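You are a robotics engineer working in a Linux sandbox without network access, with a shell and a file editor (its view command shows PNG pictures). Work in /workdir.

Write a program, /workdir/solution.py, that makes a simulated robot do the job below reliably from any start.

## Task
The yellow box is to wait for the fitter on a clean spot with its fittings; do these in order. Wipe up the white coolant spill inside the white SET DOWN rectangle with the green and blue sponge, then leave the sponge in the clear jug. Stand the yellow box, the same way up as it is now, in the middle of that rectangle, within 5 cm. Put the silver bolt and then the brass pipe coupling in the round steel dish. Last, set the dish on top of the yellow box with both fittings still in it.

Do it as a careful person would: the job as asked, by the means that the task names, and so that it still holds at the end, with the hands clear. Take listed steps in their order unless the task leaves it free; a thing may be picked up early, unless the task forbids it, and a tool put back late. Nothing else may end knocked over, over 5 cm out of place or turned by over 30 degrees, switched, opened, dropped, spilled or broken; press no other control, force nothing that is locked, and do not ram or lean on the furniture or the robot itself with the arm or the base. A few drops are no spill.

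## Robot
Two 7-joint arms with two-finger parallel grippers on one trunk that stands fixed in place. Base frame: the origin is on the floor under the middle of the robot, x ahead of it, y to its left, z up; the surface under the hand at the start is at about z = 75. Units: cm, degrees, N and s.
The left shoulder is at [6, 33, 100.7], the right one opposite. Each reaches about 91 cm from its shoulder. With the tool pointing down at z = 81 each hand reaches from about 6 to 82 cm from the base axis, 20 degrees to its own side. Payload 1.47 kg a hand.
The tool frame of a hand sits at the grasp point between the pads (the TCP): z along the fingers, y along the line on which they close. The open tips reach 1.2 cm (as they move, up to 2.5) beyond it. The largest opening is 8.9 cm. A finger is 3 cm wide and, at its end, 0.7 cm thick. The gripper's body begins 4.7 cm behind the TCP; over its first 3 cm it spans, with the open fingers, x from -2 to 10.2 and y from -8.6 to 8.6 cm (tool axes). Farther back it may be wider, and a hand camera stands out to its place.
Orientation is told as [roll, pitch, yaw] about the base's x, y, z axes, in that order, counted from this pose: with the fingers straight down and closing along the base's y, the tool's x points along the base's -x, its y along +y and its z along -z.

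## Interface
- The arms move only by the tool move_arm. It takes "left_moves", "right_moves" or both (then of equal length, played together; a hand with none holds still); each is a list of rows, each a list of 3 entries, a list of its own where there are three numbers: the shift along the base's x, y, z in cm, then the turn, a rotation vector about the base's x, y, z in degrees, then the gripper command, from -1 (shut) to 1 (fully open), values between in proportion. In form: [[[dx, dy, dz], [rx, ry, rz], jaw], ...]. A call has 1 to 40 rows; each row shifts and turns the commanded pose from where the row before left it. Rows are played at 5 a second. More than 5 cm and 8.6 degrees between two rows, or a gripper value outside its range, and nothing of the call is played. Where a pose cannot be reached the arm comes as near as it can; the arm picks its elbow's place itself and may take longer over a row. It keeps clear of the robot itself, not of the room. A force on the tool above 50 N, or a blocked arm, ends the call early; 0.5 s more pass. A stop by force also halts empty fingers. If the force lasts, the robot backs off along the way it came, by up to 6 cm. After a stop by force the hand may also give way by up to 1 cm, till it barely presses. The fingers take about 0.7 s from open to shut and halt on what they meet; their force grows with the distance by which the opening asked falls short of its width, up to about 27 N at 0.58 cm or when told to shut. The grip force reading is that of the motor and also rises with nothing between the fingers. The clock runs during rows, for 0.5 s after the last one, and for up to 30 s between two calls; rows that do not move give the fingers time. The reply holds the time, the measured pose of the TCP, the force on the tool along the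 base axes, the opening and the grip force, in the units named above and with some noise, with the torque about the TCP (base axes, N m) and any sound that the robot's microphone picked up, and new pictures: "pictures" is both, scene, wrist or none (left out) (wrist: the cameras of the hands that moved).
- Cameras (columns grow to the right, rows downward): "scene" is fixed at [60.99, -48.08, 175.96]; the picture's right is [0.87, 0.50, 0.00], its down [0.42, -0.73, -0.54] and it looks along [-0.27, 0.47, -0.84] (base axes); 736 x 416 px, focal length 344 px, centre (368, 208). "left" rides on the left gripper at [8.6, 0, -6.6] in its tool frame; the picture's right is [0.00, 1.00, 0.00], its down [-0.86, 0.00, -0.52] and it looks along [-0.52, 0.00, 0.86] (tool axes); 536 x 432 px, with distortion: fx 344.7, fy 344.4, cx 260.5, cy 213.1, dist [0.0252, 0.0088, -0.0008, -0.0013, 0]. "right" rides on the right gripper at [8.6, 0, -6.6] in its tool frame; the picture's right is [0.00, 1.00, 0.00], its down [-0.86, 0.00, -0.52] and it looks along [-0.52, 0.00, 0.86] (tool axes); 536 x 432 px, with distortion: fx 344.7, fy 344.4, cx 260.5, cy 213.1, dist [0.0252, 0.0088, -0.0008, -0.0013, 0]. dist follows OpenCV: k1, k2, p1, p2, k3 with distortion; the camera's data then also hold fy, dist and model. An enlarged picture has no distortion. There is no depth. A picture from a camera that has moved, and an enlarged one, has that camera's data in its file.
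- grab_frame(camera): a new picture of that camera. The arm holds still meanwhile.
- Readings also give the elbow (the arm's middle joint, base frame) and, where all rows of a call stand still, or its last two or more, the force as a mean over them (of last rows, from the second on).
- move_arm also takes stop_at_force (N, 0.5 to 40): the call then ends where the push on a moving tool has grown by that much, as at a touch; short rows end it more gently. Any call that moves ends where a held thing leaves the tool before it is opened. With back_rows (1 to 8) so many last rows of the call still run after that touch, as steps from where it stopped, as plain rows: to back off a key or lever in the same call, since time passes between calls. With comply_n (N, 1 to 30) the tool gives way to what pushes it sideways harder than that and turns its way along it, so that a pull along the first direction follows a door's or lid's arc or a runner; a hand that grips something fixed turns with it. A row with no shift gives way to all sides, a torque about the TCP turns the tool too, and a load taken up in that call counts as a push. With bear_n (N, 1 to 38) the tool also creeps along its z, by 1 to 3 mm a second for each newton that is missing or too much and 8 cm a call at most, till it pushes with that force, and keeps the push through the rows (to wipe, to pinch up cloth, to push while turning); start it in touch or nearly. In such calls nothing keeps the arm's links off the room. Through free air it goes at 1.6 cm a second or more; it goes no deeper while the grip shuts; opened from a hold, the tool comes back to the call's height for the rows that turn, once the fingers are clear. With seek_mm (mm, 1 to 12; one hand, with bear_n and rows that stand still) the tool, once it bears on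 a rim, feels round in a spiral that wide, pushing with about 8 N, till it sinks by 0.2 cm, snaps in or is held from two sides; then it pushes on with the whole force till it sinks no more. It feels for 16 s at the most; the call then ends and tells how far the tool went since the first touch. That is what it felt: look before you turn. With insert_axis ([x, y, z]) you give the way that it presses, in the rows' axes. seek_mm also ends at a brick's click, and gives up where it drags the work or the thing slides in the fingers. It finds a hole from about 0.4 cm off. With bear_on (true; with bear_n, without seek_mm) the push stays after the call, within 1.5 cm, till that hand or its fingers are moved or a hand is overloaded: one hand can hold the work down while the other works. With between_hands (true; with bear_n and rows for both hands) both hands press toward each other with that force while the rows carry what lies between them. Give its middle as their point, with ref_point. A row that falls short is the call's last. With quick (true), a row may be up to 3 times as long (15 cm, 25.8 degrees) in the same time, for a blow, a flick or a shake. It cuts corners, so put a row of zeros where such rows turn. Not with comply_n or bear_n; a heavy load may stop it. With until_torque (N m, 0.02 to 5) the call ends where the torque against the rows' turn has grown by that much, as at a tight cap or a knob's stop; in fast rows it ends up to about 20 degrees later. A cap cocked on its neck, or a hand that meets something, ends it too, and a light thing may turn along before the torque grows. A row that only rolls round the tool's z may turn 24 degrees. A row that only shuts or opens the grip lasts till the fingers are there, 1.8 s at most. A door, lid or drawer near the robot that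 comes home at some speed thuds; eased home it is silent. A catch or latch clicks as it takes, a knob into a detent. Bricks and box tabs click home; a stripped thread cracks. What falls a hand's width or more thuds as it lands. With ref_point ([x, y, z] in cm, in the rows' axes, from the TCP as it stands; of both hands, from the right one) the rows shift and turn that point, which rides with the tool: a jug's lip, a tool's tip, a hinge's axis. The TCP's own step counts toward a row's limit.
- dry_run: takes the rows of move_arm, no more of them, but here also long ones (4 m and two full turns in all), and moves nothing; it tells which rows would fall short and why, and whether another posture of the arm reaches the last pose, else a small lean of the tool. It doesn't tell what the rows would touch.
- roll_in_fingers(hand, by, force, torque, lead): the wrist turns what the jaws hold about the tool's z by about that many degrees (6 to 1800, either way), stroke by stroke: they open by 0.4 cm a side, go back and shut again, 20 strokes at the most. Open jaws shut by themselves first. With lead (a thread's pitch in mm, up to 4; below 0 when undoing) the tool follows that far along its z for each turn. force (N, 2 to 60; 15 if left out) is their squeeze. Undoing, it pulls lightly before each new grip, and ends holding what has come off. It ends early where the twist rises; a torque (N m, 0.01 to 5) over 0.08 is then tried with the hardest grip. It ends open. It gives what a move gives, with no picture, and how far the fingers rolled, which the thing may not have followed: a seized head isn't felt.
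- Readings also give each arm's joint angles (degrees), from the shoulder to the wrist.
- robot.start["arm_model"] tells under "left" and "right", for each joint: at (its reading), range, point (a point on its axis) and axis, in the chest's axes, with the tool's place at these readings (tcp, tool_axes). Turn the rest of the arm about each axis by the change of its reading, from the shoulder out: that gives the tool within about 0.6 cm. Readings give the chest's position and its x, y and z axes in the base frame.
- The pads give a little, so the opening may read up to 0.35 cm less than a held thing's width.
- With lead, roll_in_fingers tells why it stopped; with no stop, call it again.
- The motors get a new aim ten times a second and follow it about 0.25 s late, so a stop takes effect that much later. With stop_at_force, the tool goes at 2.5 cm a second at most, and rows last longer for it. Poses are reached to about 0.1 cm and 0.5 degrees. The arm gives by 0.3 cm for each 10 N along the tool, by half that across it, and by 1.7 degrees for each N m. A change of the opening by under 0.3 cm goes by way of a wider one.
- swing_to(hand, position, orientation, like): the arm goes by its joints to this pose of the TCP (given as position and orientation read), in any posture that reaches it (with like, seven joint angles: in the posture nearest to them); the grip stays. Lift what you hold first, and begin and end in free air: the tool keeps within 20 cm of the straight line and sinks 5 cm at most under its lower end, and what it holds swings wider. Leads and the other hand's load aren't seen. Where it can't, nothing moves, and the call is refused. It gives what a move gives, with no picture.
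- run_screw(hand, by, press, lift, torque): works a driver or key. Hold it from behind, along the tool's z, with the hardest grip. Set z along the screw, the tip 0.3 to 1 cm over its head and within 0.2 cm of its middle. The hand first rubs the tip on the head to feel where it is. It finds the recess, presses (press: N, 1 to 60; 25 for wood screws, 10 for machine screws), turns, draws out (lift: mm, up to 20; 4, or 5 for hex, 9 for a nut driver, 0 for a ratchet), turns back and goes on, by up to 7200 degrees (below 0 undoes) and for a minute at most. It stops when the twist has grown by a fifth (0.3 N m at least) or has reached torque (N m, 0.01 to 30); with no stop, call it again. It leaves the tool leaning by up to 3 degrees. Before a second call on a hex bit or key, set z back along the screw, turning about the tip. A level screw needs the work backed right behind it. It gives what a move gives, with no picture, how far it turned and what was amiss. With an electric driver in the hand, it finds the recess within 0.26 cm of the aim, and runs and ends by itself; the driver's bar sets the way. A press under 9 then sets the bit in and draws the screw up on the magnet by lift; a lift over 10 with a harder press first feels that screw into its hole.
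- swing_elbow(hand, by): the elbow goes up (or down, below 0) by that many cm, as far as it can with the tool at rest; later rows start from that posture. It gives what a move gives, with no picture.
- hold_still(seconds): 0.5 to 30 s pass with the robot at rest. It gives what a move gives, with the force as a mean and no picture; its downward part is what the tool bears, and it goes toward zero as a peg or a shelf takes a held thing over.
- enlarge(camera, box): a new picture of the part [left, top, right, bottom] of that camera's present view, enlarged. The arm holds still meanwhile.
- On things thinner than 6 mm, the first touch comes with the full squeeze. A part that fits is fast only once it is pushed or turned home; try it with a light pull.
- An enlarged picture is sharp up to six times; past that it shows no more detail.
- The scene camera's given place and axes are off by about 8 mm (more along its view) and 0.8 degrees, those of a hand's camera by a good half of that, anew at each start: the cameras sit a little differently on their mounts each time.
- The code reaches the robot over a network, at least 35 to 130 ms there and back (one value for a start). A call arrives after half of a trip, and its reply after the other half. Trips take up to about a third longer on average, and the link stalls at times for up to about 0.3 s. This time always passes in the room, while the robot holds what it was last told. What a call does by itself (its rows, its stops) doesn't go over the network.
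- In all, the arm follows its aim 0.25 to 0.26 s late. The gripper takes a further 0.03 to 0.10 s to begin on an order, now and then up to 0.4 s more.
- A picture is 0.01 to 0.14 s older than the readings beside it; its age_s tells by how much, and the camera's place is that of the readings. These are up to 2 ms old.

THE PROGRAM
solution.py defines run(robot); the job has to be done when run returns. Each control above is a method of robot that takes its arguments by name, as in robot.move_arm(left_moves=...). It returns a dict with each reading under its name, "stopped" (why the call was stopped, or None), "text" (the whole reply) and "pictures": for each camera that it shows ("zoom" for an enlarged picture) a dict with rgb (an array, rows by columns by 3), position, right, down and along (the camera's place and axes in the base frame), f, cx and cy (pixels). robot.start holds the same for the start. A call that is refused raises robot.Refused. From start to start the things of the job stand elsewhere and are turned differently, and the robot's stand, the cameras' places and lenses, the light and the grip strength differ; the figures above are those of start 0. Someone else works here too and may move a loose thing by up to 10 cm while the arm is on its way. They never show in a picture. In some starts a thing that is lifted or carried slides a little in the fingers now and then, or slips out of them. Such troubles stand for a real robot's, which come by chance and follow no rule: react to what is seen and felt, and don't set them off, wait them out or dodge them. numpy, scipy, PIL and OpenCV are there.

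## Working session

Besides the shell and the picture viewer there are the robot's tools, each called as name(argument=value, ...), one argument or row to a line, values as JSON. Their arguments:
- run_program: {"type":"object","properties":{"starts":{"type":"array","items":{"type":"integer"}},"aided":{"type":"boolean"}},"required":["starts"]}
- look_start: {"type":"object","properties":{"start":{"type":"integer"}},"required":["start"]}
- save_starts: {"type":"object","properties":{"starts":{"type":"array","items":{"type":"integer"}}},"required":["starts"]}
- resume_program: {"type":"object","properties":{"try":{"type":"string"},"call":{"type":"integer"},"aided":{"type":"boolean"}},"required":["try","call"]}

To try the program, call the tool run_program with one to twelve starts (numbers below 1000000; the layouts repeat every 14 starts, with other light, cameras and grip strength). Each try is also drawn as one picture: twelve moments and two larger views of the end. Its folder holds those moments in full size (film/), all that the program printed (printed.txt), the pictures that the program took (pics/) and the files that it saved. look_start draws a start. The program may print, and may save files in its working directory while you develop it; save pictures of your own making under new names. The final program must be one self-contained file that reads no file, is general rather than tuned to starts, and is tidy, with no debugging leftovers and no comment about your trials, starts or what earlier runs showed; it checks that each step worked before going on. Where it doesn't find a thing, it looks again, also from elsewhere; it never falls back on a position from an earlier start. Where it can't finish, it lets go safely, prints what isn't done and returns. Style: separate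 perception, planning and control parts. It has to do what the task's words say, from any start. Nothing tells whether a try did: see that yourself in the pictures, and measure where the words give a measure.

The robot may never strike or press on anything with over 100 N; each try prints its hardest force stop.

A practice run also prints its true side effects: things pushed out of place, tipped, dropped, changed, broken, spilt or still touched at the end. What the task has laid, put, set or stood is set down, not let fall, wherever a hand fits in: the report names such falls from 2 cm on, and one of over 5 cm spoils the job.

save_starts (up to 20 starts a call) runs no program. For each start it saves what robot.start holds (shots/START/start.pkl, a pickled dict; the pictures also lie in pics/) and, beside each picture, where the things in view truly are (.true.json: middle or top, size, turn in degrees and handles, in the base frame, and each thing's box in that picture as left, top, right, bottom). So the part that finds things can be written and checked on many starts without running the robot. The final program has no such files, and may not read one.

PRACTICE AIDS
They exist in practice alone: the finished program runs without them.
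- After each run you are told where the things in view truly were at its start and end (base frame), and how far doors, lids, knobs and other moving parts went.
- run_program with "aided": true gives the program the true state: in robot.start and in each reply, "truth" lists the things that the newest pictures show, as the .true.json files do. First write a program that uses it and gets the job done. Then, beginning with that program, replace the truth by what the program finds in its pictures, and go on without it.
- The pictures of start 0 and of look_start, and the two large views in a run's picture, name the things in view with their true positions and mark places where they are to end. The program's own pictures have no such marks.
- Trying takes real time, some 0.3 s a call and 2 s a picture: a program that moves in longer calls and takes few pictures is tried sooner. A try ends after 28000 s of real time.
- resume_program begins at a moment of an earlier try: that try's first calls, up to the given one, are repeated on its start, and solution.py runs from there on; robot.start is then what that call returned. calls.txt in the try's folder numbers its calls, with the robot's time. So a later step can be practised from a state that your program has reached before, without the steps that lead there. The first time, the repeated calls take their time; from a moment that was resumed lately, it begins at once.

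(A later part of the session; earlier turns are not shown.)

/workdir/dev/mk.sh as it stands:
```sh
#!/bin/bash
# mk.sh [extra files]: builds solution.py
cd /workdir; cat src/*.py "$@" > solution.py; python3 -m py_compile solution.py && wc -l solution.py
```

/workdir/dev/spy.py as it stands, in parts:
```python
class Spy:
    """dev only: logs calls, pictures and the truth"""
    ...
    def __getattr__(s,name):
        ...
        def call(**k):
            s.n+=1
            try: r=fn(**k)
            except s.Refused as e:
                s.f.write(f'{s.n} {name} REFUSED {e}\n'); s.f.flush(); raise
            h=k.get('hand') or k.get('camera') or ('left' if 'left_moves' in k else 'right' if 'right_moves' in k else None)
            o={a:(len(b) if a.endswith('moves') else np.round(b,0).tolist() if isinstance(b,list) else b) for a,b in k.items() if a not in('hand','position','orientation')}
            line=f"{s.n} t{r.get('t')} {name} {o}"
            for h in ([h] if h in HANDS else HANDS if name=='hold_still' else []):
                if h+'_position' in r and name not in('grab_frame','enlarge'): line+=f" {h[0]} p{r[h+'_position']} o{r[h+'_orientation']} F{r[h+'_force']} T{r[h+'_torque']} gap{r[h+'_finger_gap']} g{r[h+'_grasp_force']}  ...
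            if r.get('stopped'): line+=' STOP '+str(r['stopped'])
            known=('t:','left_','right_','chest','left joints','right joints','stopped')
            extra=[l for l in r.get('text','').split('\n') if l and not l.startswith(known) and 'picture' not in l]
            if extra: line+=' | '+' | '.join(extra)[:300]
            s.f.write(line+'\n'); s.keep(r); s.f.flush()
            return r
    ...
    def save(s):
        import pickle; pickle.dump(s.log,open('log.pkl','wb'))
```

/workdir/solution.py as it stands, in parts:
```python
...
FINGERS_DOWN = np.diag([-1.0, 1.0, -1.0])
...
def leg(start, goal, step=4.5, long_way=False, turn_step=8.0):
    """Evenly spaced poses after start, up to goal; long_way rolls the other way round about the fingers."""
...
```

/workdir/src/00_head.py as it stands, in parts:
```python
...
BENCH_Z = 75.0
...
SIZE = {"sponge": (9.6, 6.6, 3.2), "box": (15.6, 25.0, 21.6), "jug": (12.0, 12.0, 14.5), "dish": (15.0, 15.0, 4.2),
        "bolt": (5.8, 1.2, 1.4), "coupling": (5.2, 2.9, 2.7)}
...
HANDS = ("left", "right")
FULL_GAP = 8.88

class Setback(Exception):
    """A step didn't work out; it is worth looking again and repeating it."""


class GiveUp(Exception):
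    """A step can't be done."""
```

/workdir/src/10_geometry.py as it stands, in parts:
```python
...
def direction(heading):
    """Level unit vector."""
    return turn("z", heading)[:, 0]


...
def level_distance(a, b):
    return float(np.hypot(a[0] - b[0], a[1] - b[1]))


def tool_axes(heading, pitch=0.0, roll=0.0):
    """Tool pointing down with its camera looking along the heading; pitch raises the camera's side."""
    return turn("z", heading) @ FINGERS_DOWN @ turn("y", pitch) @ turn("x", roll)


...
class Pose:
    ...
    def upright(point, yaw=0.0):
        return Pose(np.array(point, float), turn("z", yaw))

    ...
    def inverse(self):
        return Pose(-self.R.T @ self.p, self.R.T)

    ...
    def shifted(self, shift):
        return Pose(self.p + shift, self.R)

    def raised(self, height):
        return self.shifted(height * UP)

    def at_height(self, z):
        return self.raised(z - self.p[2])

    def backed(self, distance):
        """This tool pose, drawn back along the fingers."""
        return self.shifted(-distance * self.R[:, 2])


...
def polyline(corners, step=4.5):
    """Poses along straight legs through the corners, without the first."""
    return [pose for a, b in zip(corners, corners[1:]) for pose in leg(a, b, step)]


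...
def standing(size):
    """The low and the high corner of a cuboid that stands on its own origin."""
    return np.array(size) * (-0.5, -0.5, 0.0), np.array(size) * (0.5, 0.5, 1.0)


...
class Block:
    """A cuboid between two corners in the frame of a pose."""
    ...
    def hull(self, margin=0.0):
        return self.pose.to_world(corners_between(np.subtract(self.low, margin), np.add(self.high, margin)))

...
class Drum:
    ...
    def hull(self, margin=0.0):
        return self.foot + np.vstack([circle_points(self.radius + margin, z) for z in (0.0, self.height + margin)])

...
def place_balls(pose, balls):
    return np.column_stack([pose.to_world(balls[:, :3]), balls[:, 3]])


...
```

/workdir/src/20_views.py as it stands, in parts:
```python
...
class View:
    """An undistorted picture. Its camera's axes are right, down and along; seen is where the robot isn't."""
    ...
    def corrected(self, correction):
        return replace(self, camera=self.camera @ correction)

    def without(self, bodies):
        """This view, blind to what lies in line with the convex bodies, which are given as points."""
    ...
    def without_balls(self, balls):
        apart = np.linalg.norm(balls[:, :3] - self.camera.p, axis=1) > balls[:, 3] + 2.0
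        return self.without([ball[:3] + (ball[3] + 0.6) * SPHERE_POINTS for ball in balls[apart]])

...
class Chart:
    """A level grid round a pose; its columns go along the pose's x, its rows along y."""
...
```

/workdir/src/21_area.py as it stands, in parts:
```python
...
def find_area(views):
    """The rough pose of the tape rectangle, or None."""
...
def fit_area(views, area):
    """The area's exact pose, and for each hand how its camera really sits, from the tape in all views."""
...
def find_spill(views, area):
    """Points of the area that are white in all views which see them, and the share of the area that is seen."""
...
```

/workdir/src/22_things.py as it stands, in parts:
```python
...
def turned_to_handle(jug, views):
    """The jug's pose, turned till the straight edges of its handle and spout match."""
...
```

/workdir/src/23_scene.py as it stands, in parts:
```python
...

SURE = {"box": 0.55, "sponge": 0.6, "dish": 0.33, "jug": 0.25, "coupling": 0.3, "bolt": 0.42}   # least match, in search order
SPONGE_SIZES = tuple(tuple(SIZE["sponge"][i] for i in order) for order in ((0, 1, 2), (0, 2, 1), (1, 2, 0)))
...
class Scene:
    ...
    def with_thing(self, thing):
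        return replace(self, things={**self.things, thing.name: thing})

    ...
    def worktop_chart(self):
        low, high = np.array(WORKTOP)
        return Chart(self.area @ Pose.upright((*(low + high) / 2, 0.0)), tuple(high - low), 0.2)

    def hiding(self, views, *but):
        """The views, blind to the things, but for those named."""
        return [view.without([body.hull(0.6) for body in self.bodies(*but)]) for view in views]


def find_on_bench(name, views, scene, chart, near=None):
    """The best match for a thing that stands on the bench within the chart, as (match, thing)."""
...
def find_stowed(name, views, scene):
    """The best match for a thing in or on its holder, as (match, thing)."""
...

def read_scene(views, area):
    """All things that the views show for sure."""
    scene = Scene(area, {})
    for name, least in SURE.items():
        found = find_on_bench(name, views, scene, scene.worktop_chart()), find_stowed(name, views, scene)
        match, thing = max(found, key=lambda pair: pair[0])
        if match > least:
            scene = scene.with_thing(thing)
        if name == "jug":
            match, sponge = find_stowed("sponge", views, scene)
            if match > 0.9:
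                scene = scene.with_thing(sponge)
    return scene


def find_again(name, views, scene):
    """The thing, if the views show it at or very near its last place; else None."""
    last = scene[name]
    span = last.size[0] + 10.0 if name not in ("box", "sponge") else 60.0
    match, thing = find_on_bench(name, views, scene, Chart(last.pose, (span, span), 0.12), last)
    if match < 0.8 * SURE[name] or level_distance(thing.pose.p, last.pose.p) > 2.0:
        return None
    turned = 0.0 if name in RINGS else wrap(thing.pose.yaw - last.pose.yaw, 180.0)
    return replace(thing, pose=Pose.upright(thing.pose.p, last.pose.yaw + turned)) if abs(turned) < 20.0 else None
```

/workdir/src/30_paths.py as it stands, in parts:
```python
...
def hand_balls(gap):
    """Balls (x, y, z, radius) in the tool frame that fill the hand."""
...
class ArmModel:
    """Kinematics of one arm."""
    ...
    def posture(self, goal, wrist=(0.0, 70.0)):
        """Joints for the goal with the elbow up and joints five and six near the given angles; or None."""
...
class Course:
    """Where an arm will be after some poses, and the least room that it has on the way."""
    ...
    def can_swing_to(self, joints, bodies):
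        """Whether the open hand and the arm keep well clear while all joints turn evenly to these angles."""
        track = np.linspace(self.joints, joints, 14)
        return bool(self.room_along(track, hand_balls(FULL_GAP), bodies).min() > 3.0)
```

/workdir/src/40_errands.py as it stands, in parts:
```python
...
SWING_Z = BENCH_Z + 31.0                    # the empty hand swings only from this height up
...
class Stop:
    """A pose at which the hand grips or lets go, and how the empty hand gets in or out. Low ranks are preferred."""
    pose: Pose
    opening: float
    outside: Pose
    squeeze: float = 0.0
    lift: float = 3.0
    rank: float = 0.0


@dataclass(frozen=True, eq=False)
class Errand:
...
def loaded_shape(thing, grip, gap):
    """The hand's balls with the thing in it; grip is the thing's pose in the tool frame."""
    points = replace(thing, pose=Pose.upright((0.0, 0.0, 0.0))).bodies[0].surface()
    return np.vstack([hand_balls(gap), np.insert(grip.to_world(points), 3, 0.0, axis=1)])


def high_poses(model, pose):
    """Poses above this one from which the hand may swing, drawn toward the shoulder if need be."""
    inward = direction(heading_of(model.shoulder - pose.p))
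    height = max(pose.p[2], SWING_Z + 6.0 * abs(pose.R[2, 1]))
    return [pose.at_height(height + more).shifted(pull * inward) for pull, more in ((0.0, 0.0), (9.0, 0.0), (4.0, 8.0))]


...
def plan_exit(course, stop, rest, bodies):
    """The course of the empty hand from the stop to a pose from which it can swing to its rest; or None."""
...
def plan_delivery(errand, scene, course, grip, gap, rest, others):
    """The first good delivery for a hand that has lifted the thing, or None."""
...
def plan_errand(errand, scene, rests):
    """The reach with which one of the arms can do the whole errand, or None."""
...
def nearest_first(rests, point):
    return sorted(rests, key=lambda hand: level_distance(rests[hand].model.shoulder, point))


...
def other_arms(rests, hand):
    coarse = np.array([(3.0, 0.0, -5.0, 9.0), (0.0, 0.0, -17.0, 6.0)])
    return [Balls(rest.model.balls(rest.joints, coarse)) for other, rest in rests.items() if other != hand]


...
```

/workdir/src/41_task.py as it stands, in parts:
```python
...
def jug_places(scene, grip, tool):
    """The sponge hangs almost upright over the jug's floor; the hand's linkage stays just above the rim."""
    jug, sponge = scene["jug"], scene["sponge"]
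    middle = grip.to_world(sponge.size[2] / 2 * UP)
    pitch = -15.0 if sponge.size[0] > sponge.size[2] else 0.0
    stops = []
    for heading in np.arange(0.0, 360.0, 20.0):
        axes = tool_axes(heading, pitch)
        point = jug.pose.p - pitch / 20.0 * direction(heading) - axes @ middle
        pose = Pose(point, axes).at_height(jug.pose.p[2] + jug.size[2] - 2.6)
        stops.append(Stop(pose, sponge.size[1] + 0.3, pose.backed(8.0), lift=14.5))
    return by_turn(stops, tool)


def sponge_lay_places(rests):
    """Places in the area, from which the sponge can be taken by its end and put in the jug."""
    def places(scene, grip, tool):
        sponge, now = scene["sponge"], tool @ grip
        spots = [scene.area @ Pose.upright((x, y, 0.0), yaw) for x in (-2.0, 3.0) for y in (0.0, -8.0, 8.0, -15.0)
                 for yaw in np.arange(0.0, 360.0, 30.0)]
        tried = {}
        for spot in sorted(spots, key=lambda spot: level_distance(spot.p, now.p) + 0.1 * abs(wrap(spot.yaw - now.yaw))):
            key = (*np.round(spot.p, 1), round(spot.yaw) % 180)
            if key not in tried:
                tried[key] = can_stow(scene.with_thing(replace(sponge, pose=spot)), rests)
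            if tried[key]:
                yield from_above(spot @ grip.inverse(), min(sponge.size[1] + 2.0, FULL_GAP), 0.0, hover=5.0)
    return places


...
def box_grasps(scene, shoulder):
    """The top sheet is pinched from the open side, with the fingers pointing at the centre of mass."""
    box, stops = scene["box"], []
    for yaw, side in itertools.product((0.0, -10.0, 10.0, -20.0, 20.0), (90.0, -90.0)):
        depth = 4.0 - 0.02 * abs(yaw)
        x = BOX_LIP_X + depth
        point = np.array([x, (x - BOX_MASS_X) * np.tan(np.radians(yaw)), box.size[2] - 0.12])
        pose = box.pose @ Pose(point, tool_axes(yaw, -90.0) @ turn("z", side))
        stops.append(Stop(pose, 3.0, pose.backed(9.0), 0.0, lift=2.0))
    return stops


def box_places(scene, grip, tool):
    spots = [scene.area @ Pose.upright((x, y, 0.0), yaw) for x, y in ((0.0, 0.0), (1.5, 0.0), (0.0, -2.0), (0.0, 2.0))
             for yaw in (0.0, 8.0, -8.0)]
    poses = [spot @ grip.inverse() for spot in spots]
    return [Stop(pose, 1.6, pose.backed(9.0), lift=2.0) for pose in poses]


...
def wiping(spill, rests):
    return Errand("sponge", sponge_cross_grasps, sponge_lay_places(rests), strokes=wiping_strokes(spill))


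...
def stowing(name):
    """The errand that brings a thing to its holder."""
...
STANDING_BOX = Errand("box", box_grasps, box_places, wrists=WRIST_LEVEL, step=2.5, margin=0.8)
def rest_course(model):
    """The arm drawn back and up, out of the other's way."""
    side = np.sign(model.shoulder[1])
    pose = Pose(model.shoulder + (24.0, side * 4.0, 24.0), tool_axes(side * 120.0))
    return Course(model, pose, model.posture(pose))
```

```bash
cd /workdir; python3 - <<'E'
def sub(path,a,b,n=1):
    s=open(path).read(); assert s.count(a)>=1,(path,a); open(path,'w').write(s.replace(a,b) if n==0 else s.replace(a,b,n))
sub('src/40_errands.py','''    rank: float = 0.0

''','''    rank: float = 0.0
    press: float = 3.5      # the push that tells that the thing is down; with none it is let go unsupported

''')
sub('src/41_task.py','stops.append(Stop(pose, sponge.size[1] + 0.3, pose.backed(8.0), lift=14.5))','stops.append(Stop(pose, sponge.size[1] + 0.3, pose.backed(8.0), lift=14.5, press=0.0))')
sub('src/41_task.py','stops.append(Stop(pose, 3.0, pose.backed(9.0), 0.0, lift=2.0))','stops.append(Stop(pose, 3.0, pose.backed(9.0), 0.0, lift=2.0, press=8.0))')
sub('src/41_task.py','Stop(pose, 1.6, pose.backed(9.0), lift=2.0)','Stop(pose, 2.0, pose.backed(9.0), lift=2.0, press=8.0)')
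sub('src/41_task.py','''def sponge_lay_places(rests):
    """Places in the area, from which the sponge can be taken by its end and put in the jug."""
    def places(scene, grip, tool):
        sponge, now = scene["sponge"], tool @ grip
        spots = [scene.area @ Pose.upright((x, y, 0.0), yaw) for x in (-2.0, 3.0) for y in (0.0, -8.0, 8.0, -15.0)
                 for yaw in np.arange(0.0, 360.0, 30.0)]
''','''def sponge_lay_places(rests, spill=()):
    """Places in the area that leave the spill's spot in view, and from which the sponge can be taken by its end."""
    def places(scene, grip, tool):
        sponge, now = scene["sponge"], tool @ grip
        spots = [scene.area @ Pose.upright((x, y, 0.0), yaw) for x in (-2.0, 3.0) for y in (0.0, -9.0, 9.0, -14.0, 14.0)
                 for yaw in np.arange(0.0, 360.0, 30.0)]
        spots = [spot for spot in spots if np.all(Block(spot, *standing(sponge.size)).distance(np.reshape(spill, (-1, 3))) > 1.5)]
''')
sub('src/41_task.py','sponge_lay_places(rests), strokes','sponge_lay_places(rests, spill), strokes')
sub('src/23_scene.py','''def read_scene(views, area):
    """All things that the views show for sure."""
    scene = Scene(area, {})
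    for name, least in SURE.items():
        found = find_on_bench(name, views, scene, scene.worktop_chart()), find_stowed(name, views, scene)
        match, thing = max(found, key=lambda pair: pair[0])
        if match > least:
            scene = scene.with_thing(thing)
''','''def read_scene(views, before):
    """All things that the views show for sure. A jug that hasn't moved keeps the turn that it had before."""
    scene = Scene(before.area, {})
    for name, least in SURE.items():
        found = find_on_bench(name, views, scene, scene.worktop_chart()), find_stowed(name, views, scene)
        DEBUG(name, [(round(m, 2), t and t.pose and t.pose.p[:2].round(1).tolist()) for m, t in found])
        match, thing = max(found, key=lambda pair: pair[0])
        if name == "jug" and name in before.things:
            if match < least or level_distance(thing.pose.p, before[name].pose.p) < 0.5:
                match, thing = 1.0, before[name]
        if match > least:
            scene = scene.with_thing(thing)
''')
sub('src/23_scene.py','''            match, sponge = find_stowed("sponge", views, scene)
''','''            match, sponge = find_stowed("sponge", views, scene)
            DEBUG("in jug", match)
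''')
sub('src/23_scene.py','''    if match < 0.8 * SURE[name] or''','''    DEBUG("again", name, round(match, 2), thing.pose and ((thing.pose.p - last.pose.p).round(2), round(thing.pose.yaw - last.pose.yaw)))
    if match < 0.8 * SURE[name] or''')
sub('src/00_head.py','''class Setback(Exception):''','''def DEBUG(*words):
    pass


class Setback(Exception):''')
E
cat > src/50_control.py <<'E'


# ======================================================================================================
# Control: one arm
# ======================================================================================================

STILL = ([0.0, 0.0, 0.0], [0.0, 0.0, 0.0])
MOST_ROWS = 40


class Arm:
    """One arm with its hand. The newest readings are shared by both arms."""

    def __init__(self, robot, readings, hand):
        self.robot, self.readings, self.hand = robot, readings, hand
        chest = Pose(np.array(readings["chest position"], float), np.array(readings["chest axes"], float).T)
        self.model = ArmModel(robot.start["arm_model"][hand], chest)
        self.rest = rest_course(self.model)
        self.aim = self.pose
        self.asked_gap = FULL_GAP
        self.trail = []

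    def read(self, name):
        return np.array(self.readings[f"{self.hand}_{name}"], float)

    @property
    def pose(self):
        turned = Rotation.from_euler("xyz", self.read("orientation"), degrees=True).as_matrix()
        return Pose(self.read("position"), turned @ FINGERS_DOWN)

    @property
    def gap(self):
        return float(self.read("finger_gap"))

    @property
    def course(self):
        """An empty course that starts where the arm is."""
        return Course(self.model, self.aim, self.read("joint angles"))

    @property
    def balls(self):
        hand = place_balls(self.pose, hand_balls(self.gap))
        return np.vstack([self.model.balls(self.read("joint angles"), np.empty((0, 4))), hand])

    def note(self, reply):
        self.readings.update({name: value for name, value in reply.items() if name != "pictures"})
        return reply["stopped"]

    def play(self, poses, rest_rows=0, **options):
        """Goes through the poses, and keeps them as its trail; tells why it stopped early, or None."""
        jaw = float(np.clip(2 * self.asked_gap / FULL_GAP - 1, -1.0, 1.0))
        for first in range(0, max(len(poses), rest_rows), MOST_ROWS):
            part = list(poses[first:first + MOST_ROWS])
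            rows = [[(b.p - a.p).tolist(), Rotation.from_matrix(b.R @ a.R.T).as_rotvec(degrees=True).tolist(), jaw]
                    for a, b in zip([self.aim, *part], part)] or [[*STILL, jaw]] * rest_rows
            stopped = self.note(self.robot.move_arm(**{f"{self.hand}_moves": rows}, **options))
            goal = [self.aim, *part][-1]
            if not stopped and np.linalg.norm(self.pose.p - goal.p) > 1.5:
                stopped = "it fell short"
            if stopped:
                self.aim = self.pose
                self.trail += part[:np.argmin([np.linalg.norm(pose.p - self.aim.p) for pose in part or [goal]])]
                return stopped
            self.aim = goal
            self.trail += part
        return None

    def go(self, poses, **options):
        stopped = self.play(poses, **options)
        if stopped:
            raise Setback(f"the {self.hand} arm stopped: {stopped}")

    def feel(self, goal, force):
        """Creeps to the goal, most slowly at the end, till something is touched; tells how far is left."""
        distance = np.linalg.norm(goal.p - self.aim.p)
        near = goal.shifted((self.aim.p - goal.p) * min(2.0 / distance, 1.0))
        self.play(leg(self.aim, near, 0.5) + leg(near, goal, 0.2), stop_at_force=force)
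        return float(np.linalg.norm(goal.p - self.aim.p))

    def set_gap(self, gap):
        rows = 3 + int(abs(gap - self.gap) / 2.5)
        self.asked_gap = gap
        self.play([], rest_rows=rows)

    def weigh(self):
        self.note(self.robot.hold_still(seconds=0.8))
        return -float(self.read("force")[2])

    def swing(self, goal, joints):
        """Goes to the goal by the joints."""
        angles = Rotation.from_matrix(goal.R @ FINGERS_DOWN.T).as_euler("xyz", degrees=True)
        try:
            stopped = self.note(self.robot.swing_to(hand=self.hand, position=goal.p.tolist(),
                                                    orientation=angles.tolist(), like=joints.tolist()))
        except self.robot.Refused as refusal:
            raise Setback(f"the {self.hand} arm can't swing: {refusal}") from None
        self.aim = self.pose if stopped else goal
        if stopped:
            raise Setback(f"the {self.hand} arm stopped: {stopped}")

    def park(self):
        if np.abs(self.read("joint angles") - self.rest.joints).max() > 10.0:
            self.swing(self.rest.pose, self.rest.joints)
E
cat > src/51_lookout.py <<'E'


# ======================================================================================================
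# Control: looking
# ======================================================================================================

# Where the TCP stands for a picture, from the middle of the area, with the tool's heading and pitch.
VIEWPOINTS = {"left": (((-20.0, 6.0, 44.0), 35.0, 18.0), ((-8.0, 10.0, 36.0), 180.0, 20.0)),
              "right": (((-20.0, -46.0, 44.0), -30.0, 18.0), ((-16.0, -26.0, 38.0), 180.0, 20.0))}
MORE_VIEWPOINTS = {"left": (((-24.0, 10.0, 36.0), 90.0, 20.0), ((-18.0, -6.0, 36.0), -120.0, 20.0)),
                   "right": (((-22.0, -52.0, 36.0), -120.0, 20.0), ((-22.0, -24.0, 36.0), 70.0, 20.0))}
STRAIGHT_AHEAD = Pose.upright((58.0, 10.0, BENCH_Z))


class Lookout:
    """Takes the cameras to where they see the bench, and reads the scene from their pictures."""

    def __init__(self, robot, arms):
        self.robot, self.arms = robot, arms
        self.corrections = {}
        self.scene = self.distant_box = None

    def view_of(self, camera, picture):
        view = View.of(camera, picture, self.corrections.get(camera, NO_CORRECTION))
        return view.without_balls(np.vstack([arm.balls for arm in self.arms.values()]))

    def view(self, camera):
        return self.view_of(camera, self.robot.grab_frame(camera=camera)["pictures"][camera])

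    def tour(self, arm, poses, enough=None):
        """The views from those of the poses that the arm gets to; it ends at its rest."""
        views, bodies = [], self.scene.equipment + self.scene.bodies()
        for pose in poses:
            joints = arm.model.posture(pose)
            if len(views) != enough and joints is not None and arm.course.can_swing_to(joints, bodies):
                arm.swing(pose, joints)
                views.append(self.view(arm.hand))
        arm.park()
        return views

    def round_of(self, viewpoints):
        views = []
        for hand, arm in self.arms.items():
            views += self.tour(arm, [self.scene.area @ Pose(np.array(point), tool_axes(heading, pitch))
                                     for point, heading, pitch in viewpoints[hand]])
        return views

    def close_views(self, thing, count):
        """Views of the thing from near by, across each other."""
        hand = nearest_first({hand: arm.rest for hand, arm in self.arms.items()}, thing.pose.p)[0]
        z, side = max(thing.pose.p[2] + thing.size[2] + 19.0, SWING_Z + 2.0), 1.0 if hand == "left" else -1.0
        poses = [Pose(thing.pose.p - 6.0 * direction(heading), tool_axes(heading, 5.0)).at_height(z)
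                 for heading in side * np.array([100.0, -160.0, 30.0, -90.0])]
        return self.tour(self.arms[hand], poses, count)

    def first_views(self):
        """Finds the area, and with its tape how the hand cameras sit; gives the views that this took."""
        area = find_area([self.view_of(*shown) for shown in self.robot.start["pictures"].items()])
        for arm in self.arms.values():
            arm.park()
        for _ in range(3):
            self.scene = Scene(area or STRAIGHT_AHEAD, {})
            views = self.round_of(VIEWPOINTS)
            area = find_area(views) or find_area([self.view("scene"), *self.round_of(MORE_VIEWPOINTS)])
            if area and level_distance(area.p, self.scene.area.p) < 6.0:
                area, self.corrections = fit_area(views, area)
                self.scene = Scene(area, {})
                return [view.corrected(self.corrections[view.hand]) for view in views]
        raise GiveUp("the SET DOWN rectangle isn't to be seen")

    def survey(self):
        """The scene as it is now, and the views of it. What isn't seen at once is looked for from more places."""
        views = self.round_of(VIEWPOINTS) if self.corrections else self.first_views()
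        scene = read_scene(views, self.scene)
        if len(scene.things) < len(SIZE):
            views += self.round_of(MORE_VIEWPOINTS)
            if "dish" in scene.things:
                views += self.close_views(scene["dish"], 2)
            scene = read_scene(views, self.scene)
        jug = scene.things.get("jug")
        if jug and jug is not self.scene.things.get("jug"):
            self.scene = scene
            scene = scene.with_thing(replace(jug, pose=turned_to_handle(jug.pose, views + self.close_views(jug, 1))))
        self.scene = scene
        if "box" in scene.things:
            chart = Chart(scene["box"].pose, (60.0, 60.0), 1.0)
            self.distant_box = find_on_bench("box", [self.view("scene")], scene, chart, scene["box"])[1]
        return scene, views

    def confirm(self, name, arm, load=()):
        """The thing as a fresh picture shows it. The box is too big for the near hand's camera, so the fixed one is asked."""
        if name != "box":
            thing = find_again(name, [self.view(arm.hand).without(load)], self.scene)
        elif self.distant_box.pose:
            thing = find_again(name, [self.view("scene").without(load)], self.scene.with_thing(self.distant_box)) and self.scene[name]
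        else:
            thing = self.scene[name]
        if thing is None:
            raise Setback(f"the {name} isn't where it was")
        return thing
E
cat > src/52_worker.py <<'E'


# ======================================================================================================
# Control: carrying out an errand
# ======================================================================================================

# What the hand reads with the thing in it: least and most opening, least grip force, least weight.
HELD = {"sponge": (1.0, 8.0, 2.0, None), "box": (0.05, 1.5, 8.0, 5.0), "dish": (0.0, 1.5, 8.0, 0.8),
        "bolt": (0.4, 1.8, 8.0, None), "coupling": (2.0, 3.4, 8.0, None)}


class Worker:
    """Takes a thing and puts it down as planned, checking each stage. The hand always ends empty and at rest."""

    def __init__(self, lookout, errand, reach):
        self.lookout, self.errand, self.reach = lookout, errand, reach
        self.arm, self.scene = lookout.arms[reach.hand], lookout.scene
        self.others = other_arms({hand: arm.rest for hand, arm in lookout.arms.items()}, reach.hand)
        self.stop = self.grasp = self.grip = None

    def run(self):
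        self.arm.swing(self.reach.entry.pose, self.reach.entry.joints)
        try:
            self.approach()
            self.pick_up()
            try:
                if self.errand.strokes:
                    self.wipe()
                self.set_down(self.bring())
            except Setback:
                if self.holds():
                    self.put_back()
                raise
        finally:
            self.withdraw()

    def holds(self):
        least, most, force, weight = HELD[self.errand.name]
        pinched = least <= self.arm.gap <= most and self.arm.read("grasp_force") > force
        return pinched and (weight is None or self.arm.weigh() > weight)

    def check_hold(self):
        if not self.holds():
            raise Setback(f"the {self.errand.name} isn't in the hand")

    def approach(self):
        """Goes to the outside of the grasp, looks whether the thing is still there, and feels its way in."""
        arm, grasp, name = self.arm, self.reach.grasp, self.errand.name
        arm.go(self.reach.way_down.poses)
        self.stop = replace(grasp, opening=FULL_GAP)
        thing = self.lookout.confirm(name, arm)
        shift = thing.pose @ self.scene[name].pose.inverse()
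        self.scene = self.scene.with_thing(thing)
        self.stop = self.grasp = replace(grasp, pose=shift @ grasp.pose, outside=shift @ grasp.outside)
        self.grip = grasp.pose.inverse() @ self.lookout.scene[name].pose
        arm.asked_gap = grasp.opening
        arm.go(leg(arm.aim, self.grasp.outside))
        arm.set_gap(grasp.opening)
        if arm.feel(self.grasp.pose, 5.0) > 0.6:
            raise Setback(f"the fingers met something on the way to the {name}")

    def pick_up(self):
        arm, grasp = self.arm, self.grasp
        arm.set_gap(grasp.squeeze)
        arm.trail = []
        arm.go(leg(arm.aim, grasp.pose.raised(grasp.lift), 1.0))
        self.stop = None
        self.check_hold()

    def wipe(self):
        arm, name = self.arm, self.errand.name
        bodies = self.scene.equipment + self.others + self.scene.bodies(name)
        strokes = self.errand.strokes(self.scene, arm.course, self.grip, loaded_shape(self.scene[name], self.grip, arm.gap), bodies)
        if strokes is None:
            raise Setback("there is no room to wipe")
        above, wiped, _ = strokes
        arm.go(above.poses)
        if not 0.05 < arm.feel(wiped.poses[0].raised(-1.5), 5.0) < 3.0:
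            raise Setback("the sponge didn't come down on the bench")
        arm.go(polyline([arm.aim, *(corner.at_height(arm.aim.p[2] - 0.1) for corner in wiped.poses[1:])], 1.5))
        arm.go(leg(arm.aim, arm.aim.raised(3.0)))
        self.check_hold()

    def bring(self):
        """Carries the thing to just above its place, and looks whether its holder is still there; gives the place."""
        arm, errand = self.arm, self.errand
        delivery = plan_delivery(errand, self.scene, arm.course, self.grip, arm.gap, arm.rest, self.others)
        if delivery is None:
            raise Setback(f"there is no way to carry the {errand.name}")
        arm.go(delivery.across.poses)
        self.check_hold()
        if not errand.holder:
            return delivery.place
        load = [body.hull(0.8) for body in replace(self.scene[errand.name], pose=arm.pose @ self.grip).bodies]
        shift = self.lookout.confirm(errand.holder, arm, load).pose.p - self.scene[errand.holder].pose.p
        place = replace(delivery.place, pose=delivery.place.pose.shifted(shift), outside=delivery.place.outside.shifted(shift))
        arm.go(leg(arm.aim, place.pose.raised(place.lift)))
        return place

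    def set_down(self, place):
        """Lowers the thing till it rests, and lets go."""
        beyond = 1.2 if place.press else 0.0
        left = self.arm.feel(place.pose.raised(-beyond), place.press or 3.0)
        if left > beyond + 2.5 or (place.press and left < 0.05):
            raise Setback(f"the {self.errand.name} didn't come to rest where it should")
        self.let_go(place)

    def let_go(self, place):
        self.arm.set_gap(place.opening)
        self.stop = replace(place, outside=place.outside.shifted(self.arm.aim.p - place.pose.p))

    def put_back(self):
        """Takes the thing back the way it came."""
        arm, lifted = self.arm, self.grasp.pose.p[2] + self.grasp.lift - 0.01
        way = list(itertools.dropwhile(lambda pose: pose.p[2] < lifted, arm.trail))
        arm.play(polyline([arm.aim, *way[::-1]]))
        arm.feel(arm.aim.at_height(self.grasp.pose.p[2] - 1.2), self.grasp.press)
        self.let_go(replace(self.grasp, pose=arm.aim, outside=arm.aim.backed(9.0)))

    def withdraw(self):
        arm = self.arm
        stop = self.stop or Stop(arm.aim, self.reach.grasp.opening, arm.aim.backed(9.0))
        if arm.asked_gap < stop.opening:
            arm.set_gap(stop.opening)
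        bodies = self.scene.equipment + self.others + self.scene.bodies(self.errand.name, self.errand.holder)
        out = plan_exit(arm.course, stop, arm.rest, bodies)
        arm.play(out.poses if out else polyline([arm.aim, stop.outside, high_poses(arm.model, stop.outside)[0]]))
        arm.set_gap(FULL_GAP)
        arm.park()
E
cat > src/60_job.py <<'E'


# ======================================================================================================
# The job
# ======================================================================================================

STEPS = {"spill": "the spill is not wiped up", "sponge": "the sponge is not in the jug",
         "box": "the box is not in the middle of the rectangle", "bolt": "the bolt is not in the dish",
         "coupling": "the coupling is not in the dish", "dish": "the dish is not on the box"}
MOST_TRIES = 7          # for each step
BOX_TOLERANCE = 3.5
TRACE_OF_SPILL = 25     # cells of white that don't count


class Job:
    """Looks at the bench, does the first step that isn't done, and looks again, until all are."""

    def __init__(self, robot):
        readings = dict(robot.start)
        arms = {hand: Arm(robot, readings, hand) for hand in HANDS}
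        self.rests = {hand: arm.rest for hand, arm in arms.items()}
        self.lookout = Lookout(robot, arms)
        self.spill, self.wipes = None, 0
        self.undone = list(STEPS)

    def run(self):
        tries = dict.fromkeys(STEPS, 0)
        while True:
            scene = self.take_stock()
            if not self.undone:
                return
            step = self.undone[0]
            tries[step] += 1
            if tries[step] > MOST_TRIES:
                raise GiveUp(f"{MOST_TRIES} tries were not enough")
            try:
                self.work_on(step, scene)
            except Setback as setback:
                print(f"Setback: {setback}")

    def take_stock(self):
        scene, views = self.lookout.survey()
        if "sponge" in self.undone:
            self.spill, _ = find_spill(scene.hiding(views), scene.area)
            DEBUG("spill", len(self.spill), _)
        self.undone = [step for step in STEPS if not self.is_done(step, scene)]
        DEBUG("undone", self.undone)
        return scene

    def is_done(self, step, scene):
        if step == "spill":
            return self.wipes > 0 and len(self.spill) < TRACE_OF_SPILL
        if step not in scene.things:
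            return step == "sponge" and step not in self.undone
        if step == "box":
            return level_distance(scene["box"].pose.p, scene.area.p) < BOX_TOLERANCE
        return scene[step].stowed

    def work_on(self, step, scene):
        errand = wiping(self.spill, self.rests) if step == "spill" else STANDING_BOX if step == "box" else stowing(step)
        reach = plan_errand(errand, scene, self.rests)
        if reach is None:
            raise Setback(f"there is no way to take the {errand.name}")
        DEBUG("errand", step, reach.hand, reach.grasp.pose.p.round(1), reach.way_in.joints.round())
        Worker(self.lookout, errand, reach).run()
        self.wipes += step == "spill"


def run(robot):
    job = Job(robot)
    try:
        job.run()
        print("The job is done.")
    except (GiveUp, Setback) as trouble:
        print(f"Stopped, as {trouble}: " + "; ".join(STEPS[step] for step in job.undone) + ".")
E
cat > dev/hook.py <<'E'


_run = run
def run(robot):
    global DEBUG
    robot = Spy(robot)
    def DEBUG(*w):
        robot.f.write('   # ' + ' '.join(str(x) for x in w) + '\n'); robot.f.flush()
        if w[0] in ('errand', 'undone'): robot.tag = ' '.join(str(x) for x in w[:2])
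    global print
    _print = print
    def print(*a):
        _print(f'[{robot.n}]', *a); DEBUG('PRINT', *a)
    try: _run(robot)
    finally: robot.save()
E
dev/mk.sh dev/spy.py dev/hook.py
```

```text
1728 solution.py
```

run_program(
  starts=[3],
  aided=true,
)

```text
start 3: the program ran to its end; ended at 412 s after 181 calls; force stops 0; side effects: none; picture: runs/009_start3/film.png
truly, at the start (base frame, cm): sponge middle [50.3, 3.7, 76.6]; measuring jug middle [41.8, 24.0, 82.2], turned 132.0 degrees; yellow box middle [62.0, -32.8, 85.8], turned 0.0 degrees; fixture table set-down area top [66.0, 12.0, 75.0], turned -180.0 degrees; bolt middle [45.9, -13.3, 75.9], turned 125.0 degrees; steel parts dish middle [38.3, -28.3, 77.1], turned -116.0 degrees; brass coupling middle [35.6, 4.9, 76.4], turned 143.0 degrees
truly, at the end (base frame, cm): sponge middle [42.8, 23.0, 80.1]; measuring jug middle [41.8, 24.0, 82.2], turned 132.0 degrees; yellow box middle [66.1, 12.2, 85.8], turned 1.0 degrees; bolt middle [65.4, 9.0, 98.9], turned 164.0 degrees; steel parts dish middle [66.7, 11.9, 98.7], turned -76.0 degrees; brass coupling middle [67.1, 13.5, 99.4], turned 168.0 degrees
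truly, parts that move: outer green start button slides from 0 (shut) to 4 (open) mm: -0 at the start, -0 to -0 on the way, -0 at the end; blue reset button slides from 0 (shut) to 4 (open) mm: -0 at the start, -0 to -0 on the way, -0 at the end; red emergency stop slides from 0 (shut) to 8 (open) mm: 0 at the start, 0 to 0 on the way, 0 at the end; power switch turns from 0 (shut) to 90 (open) degrees: 90 at the start, 90 to 90 on the way, 90 at the end
[181] The job is done.
```

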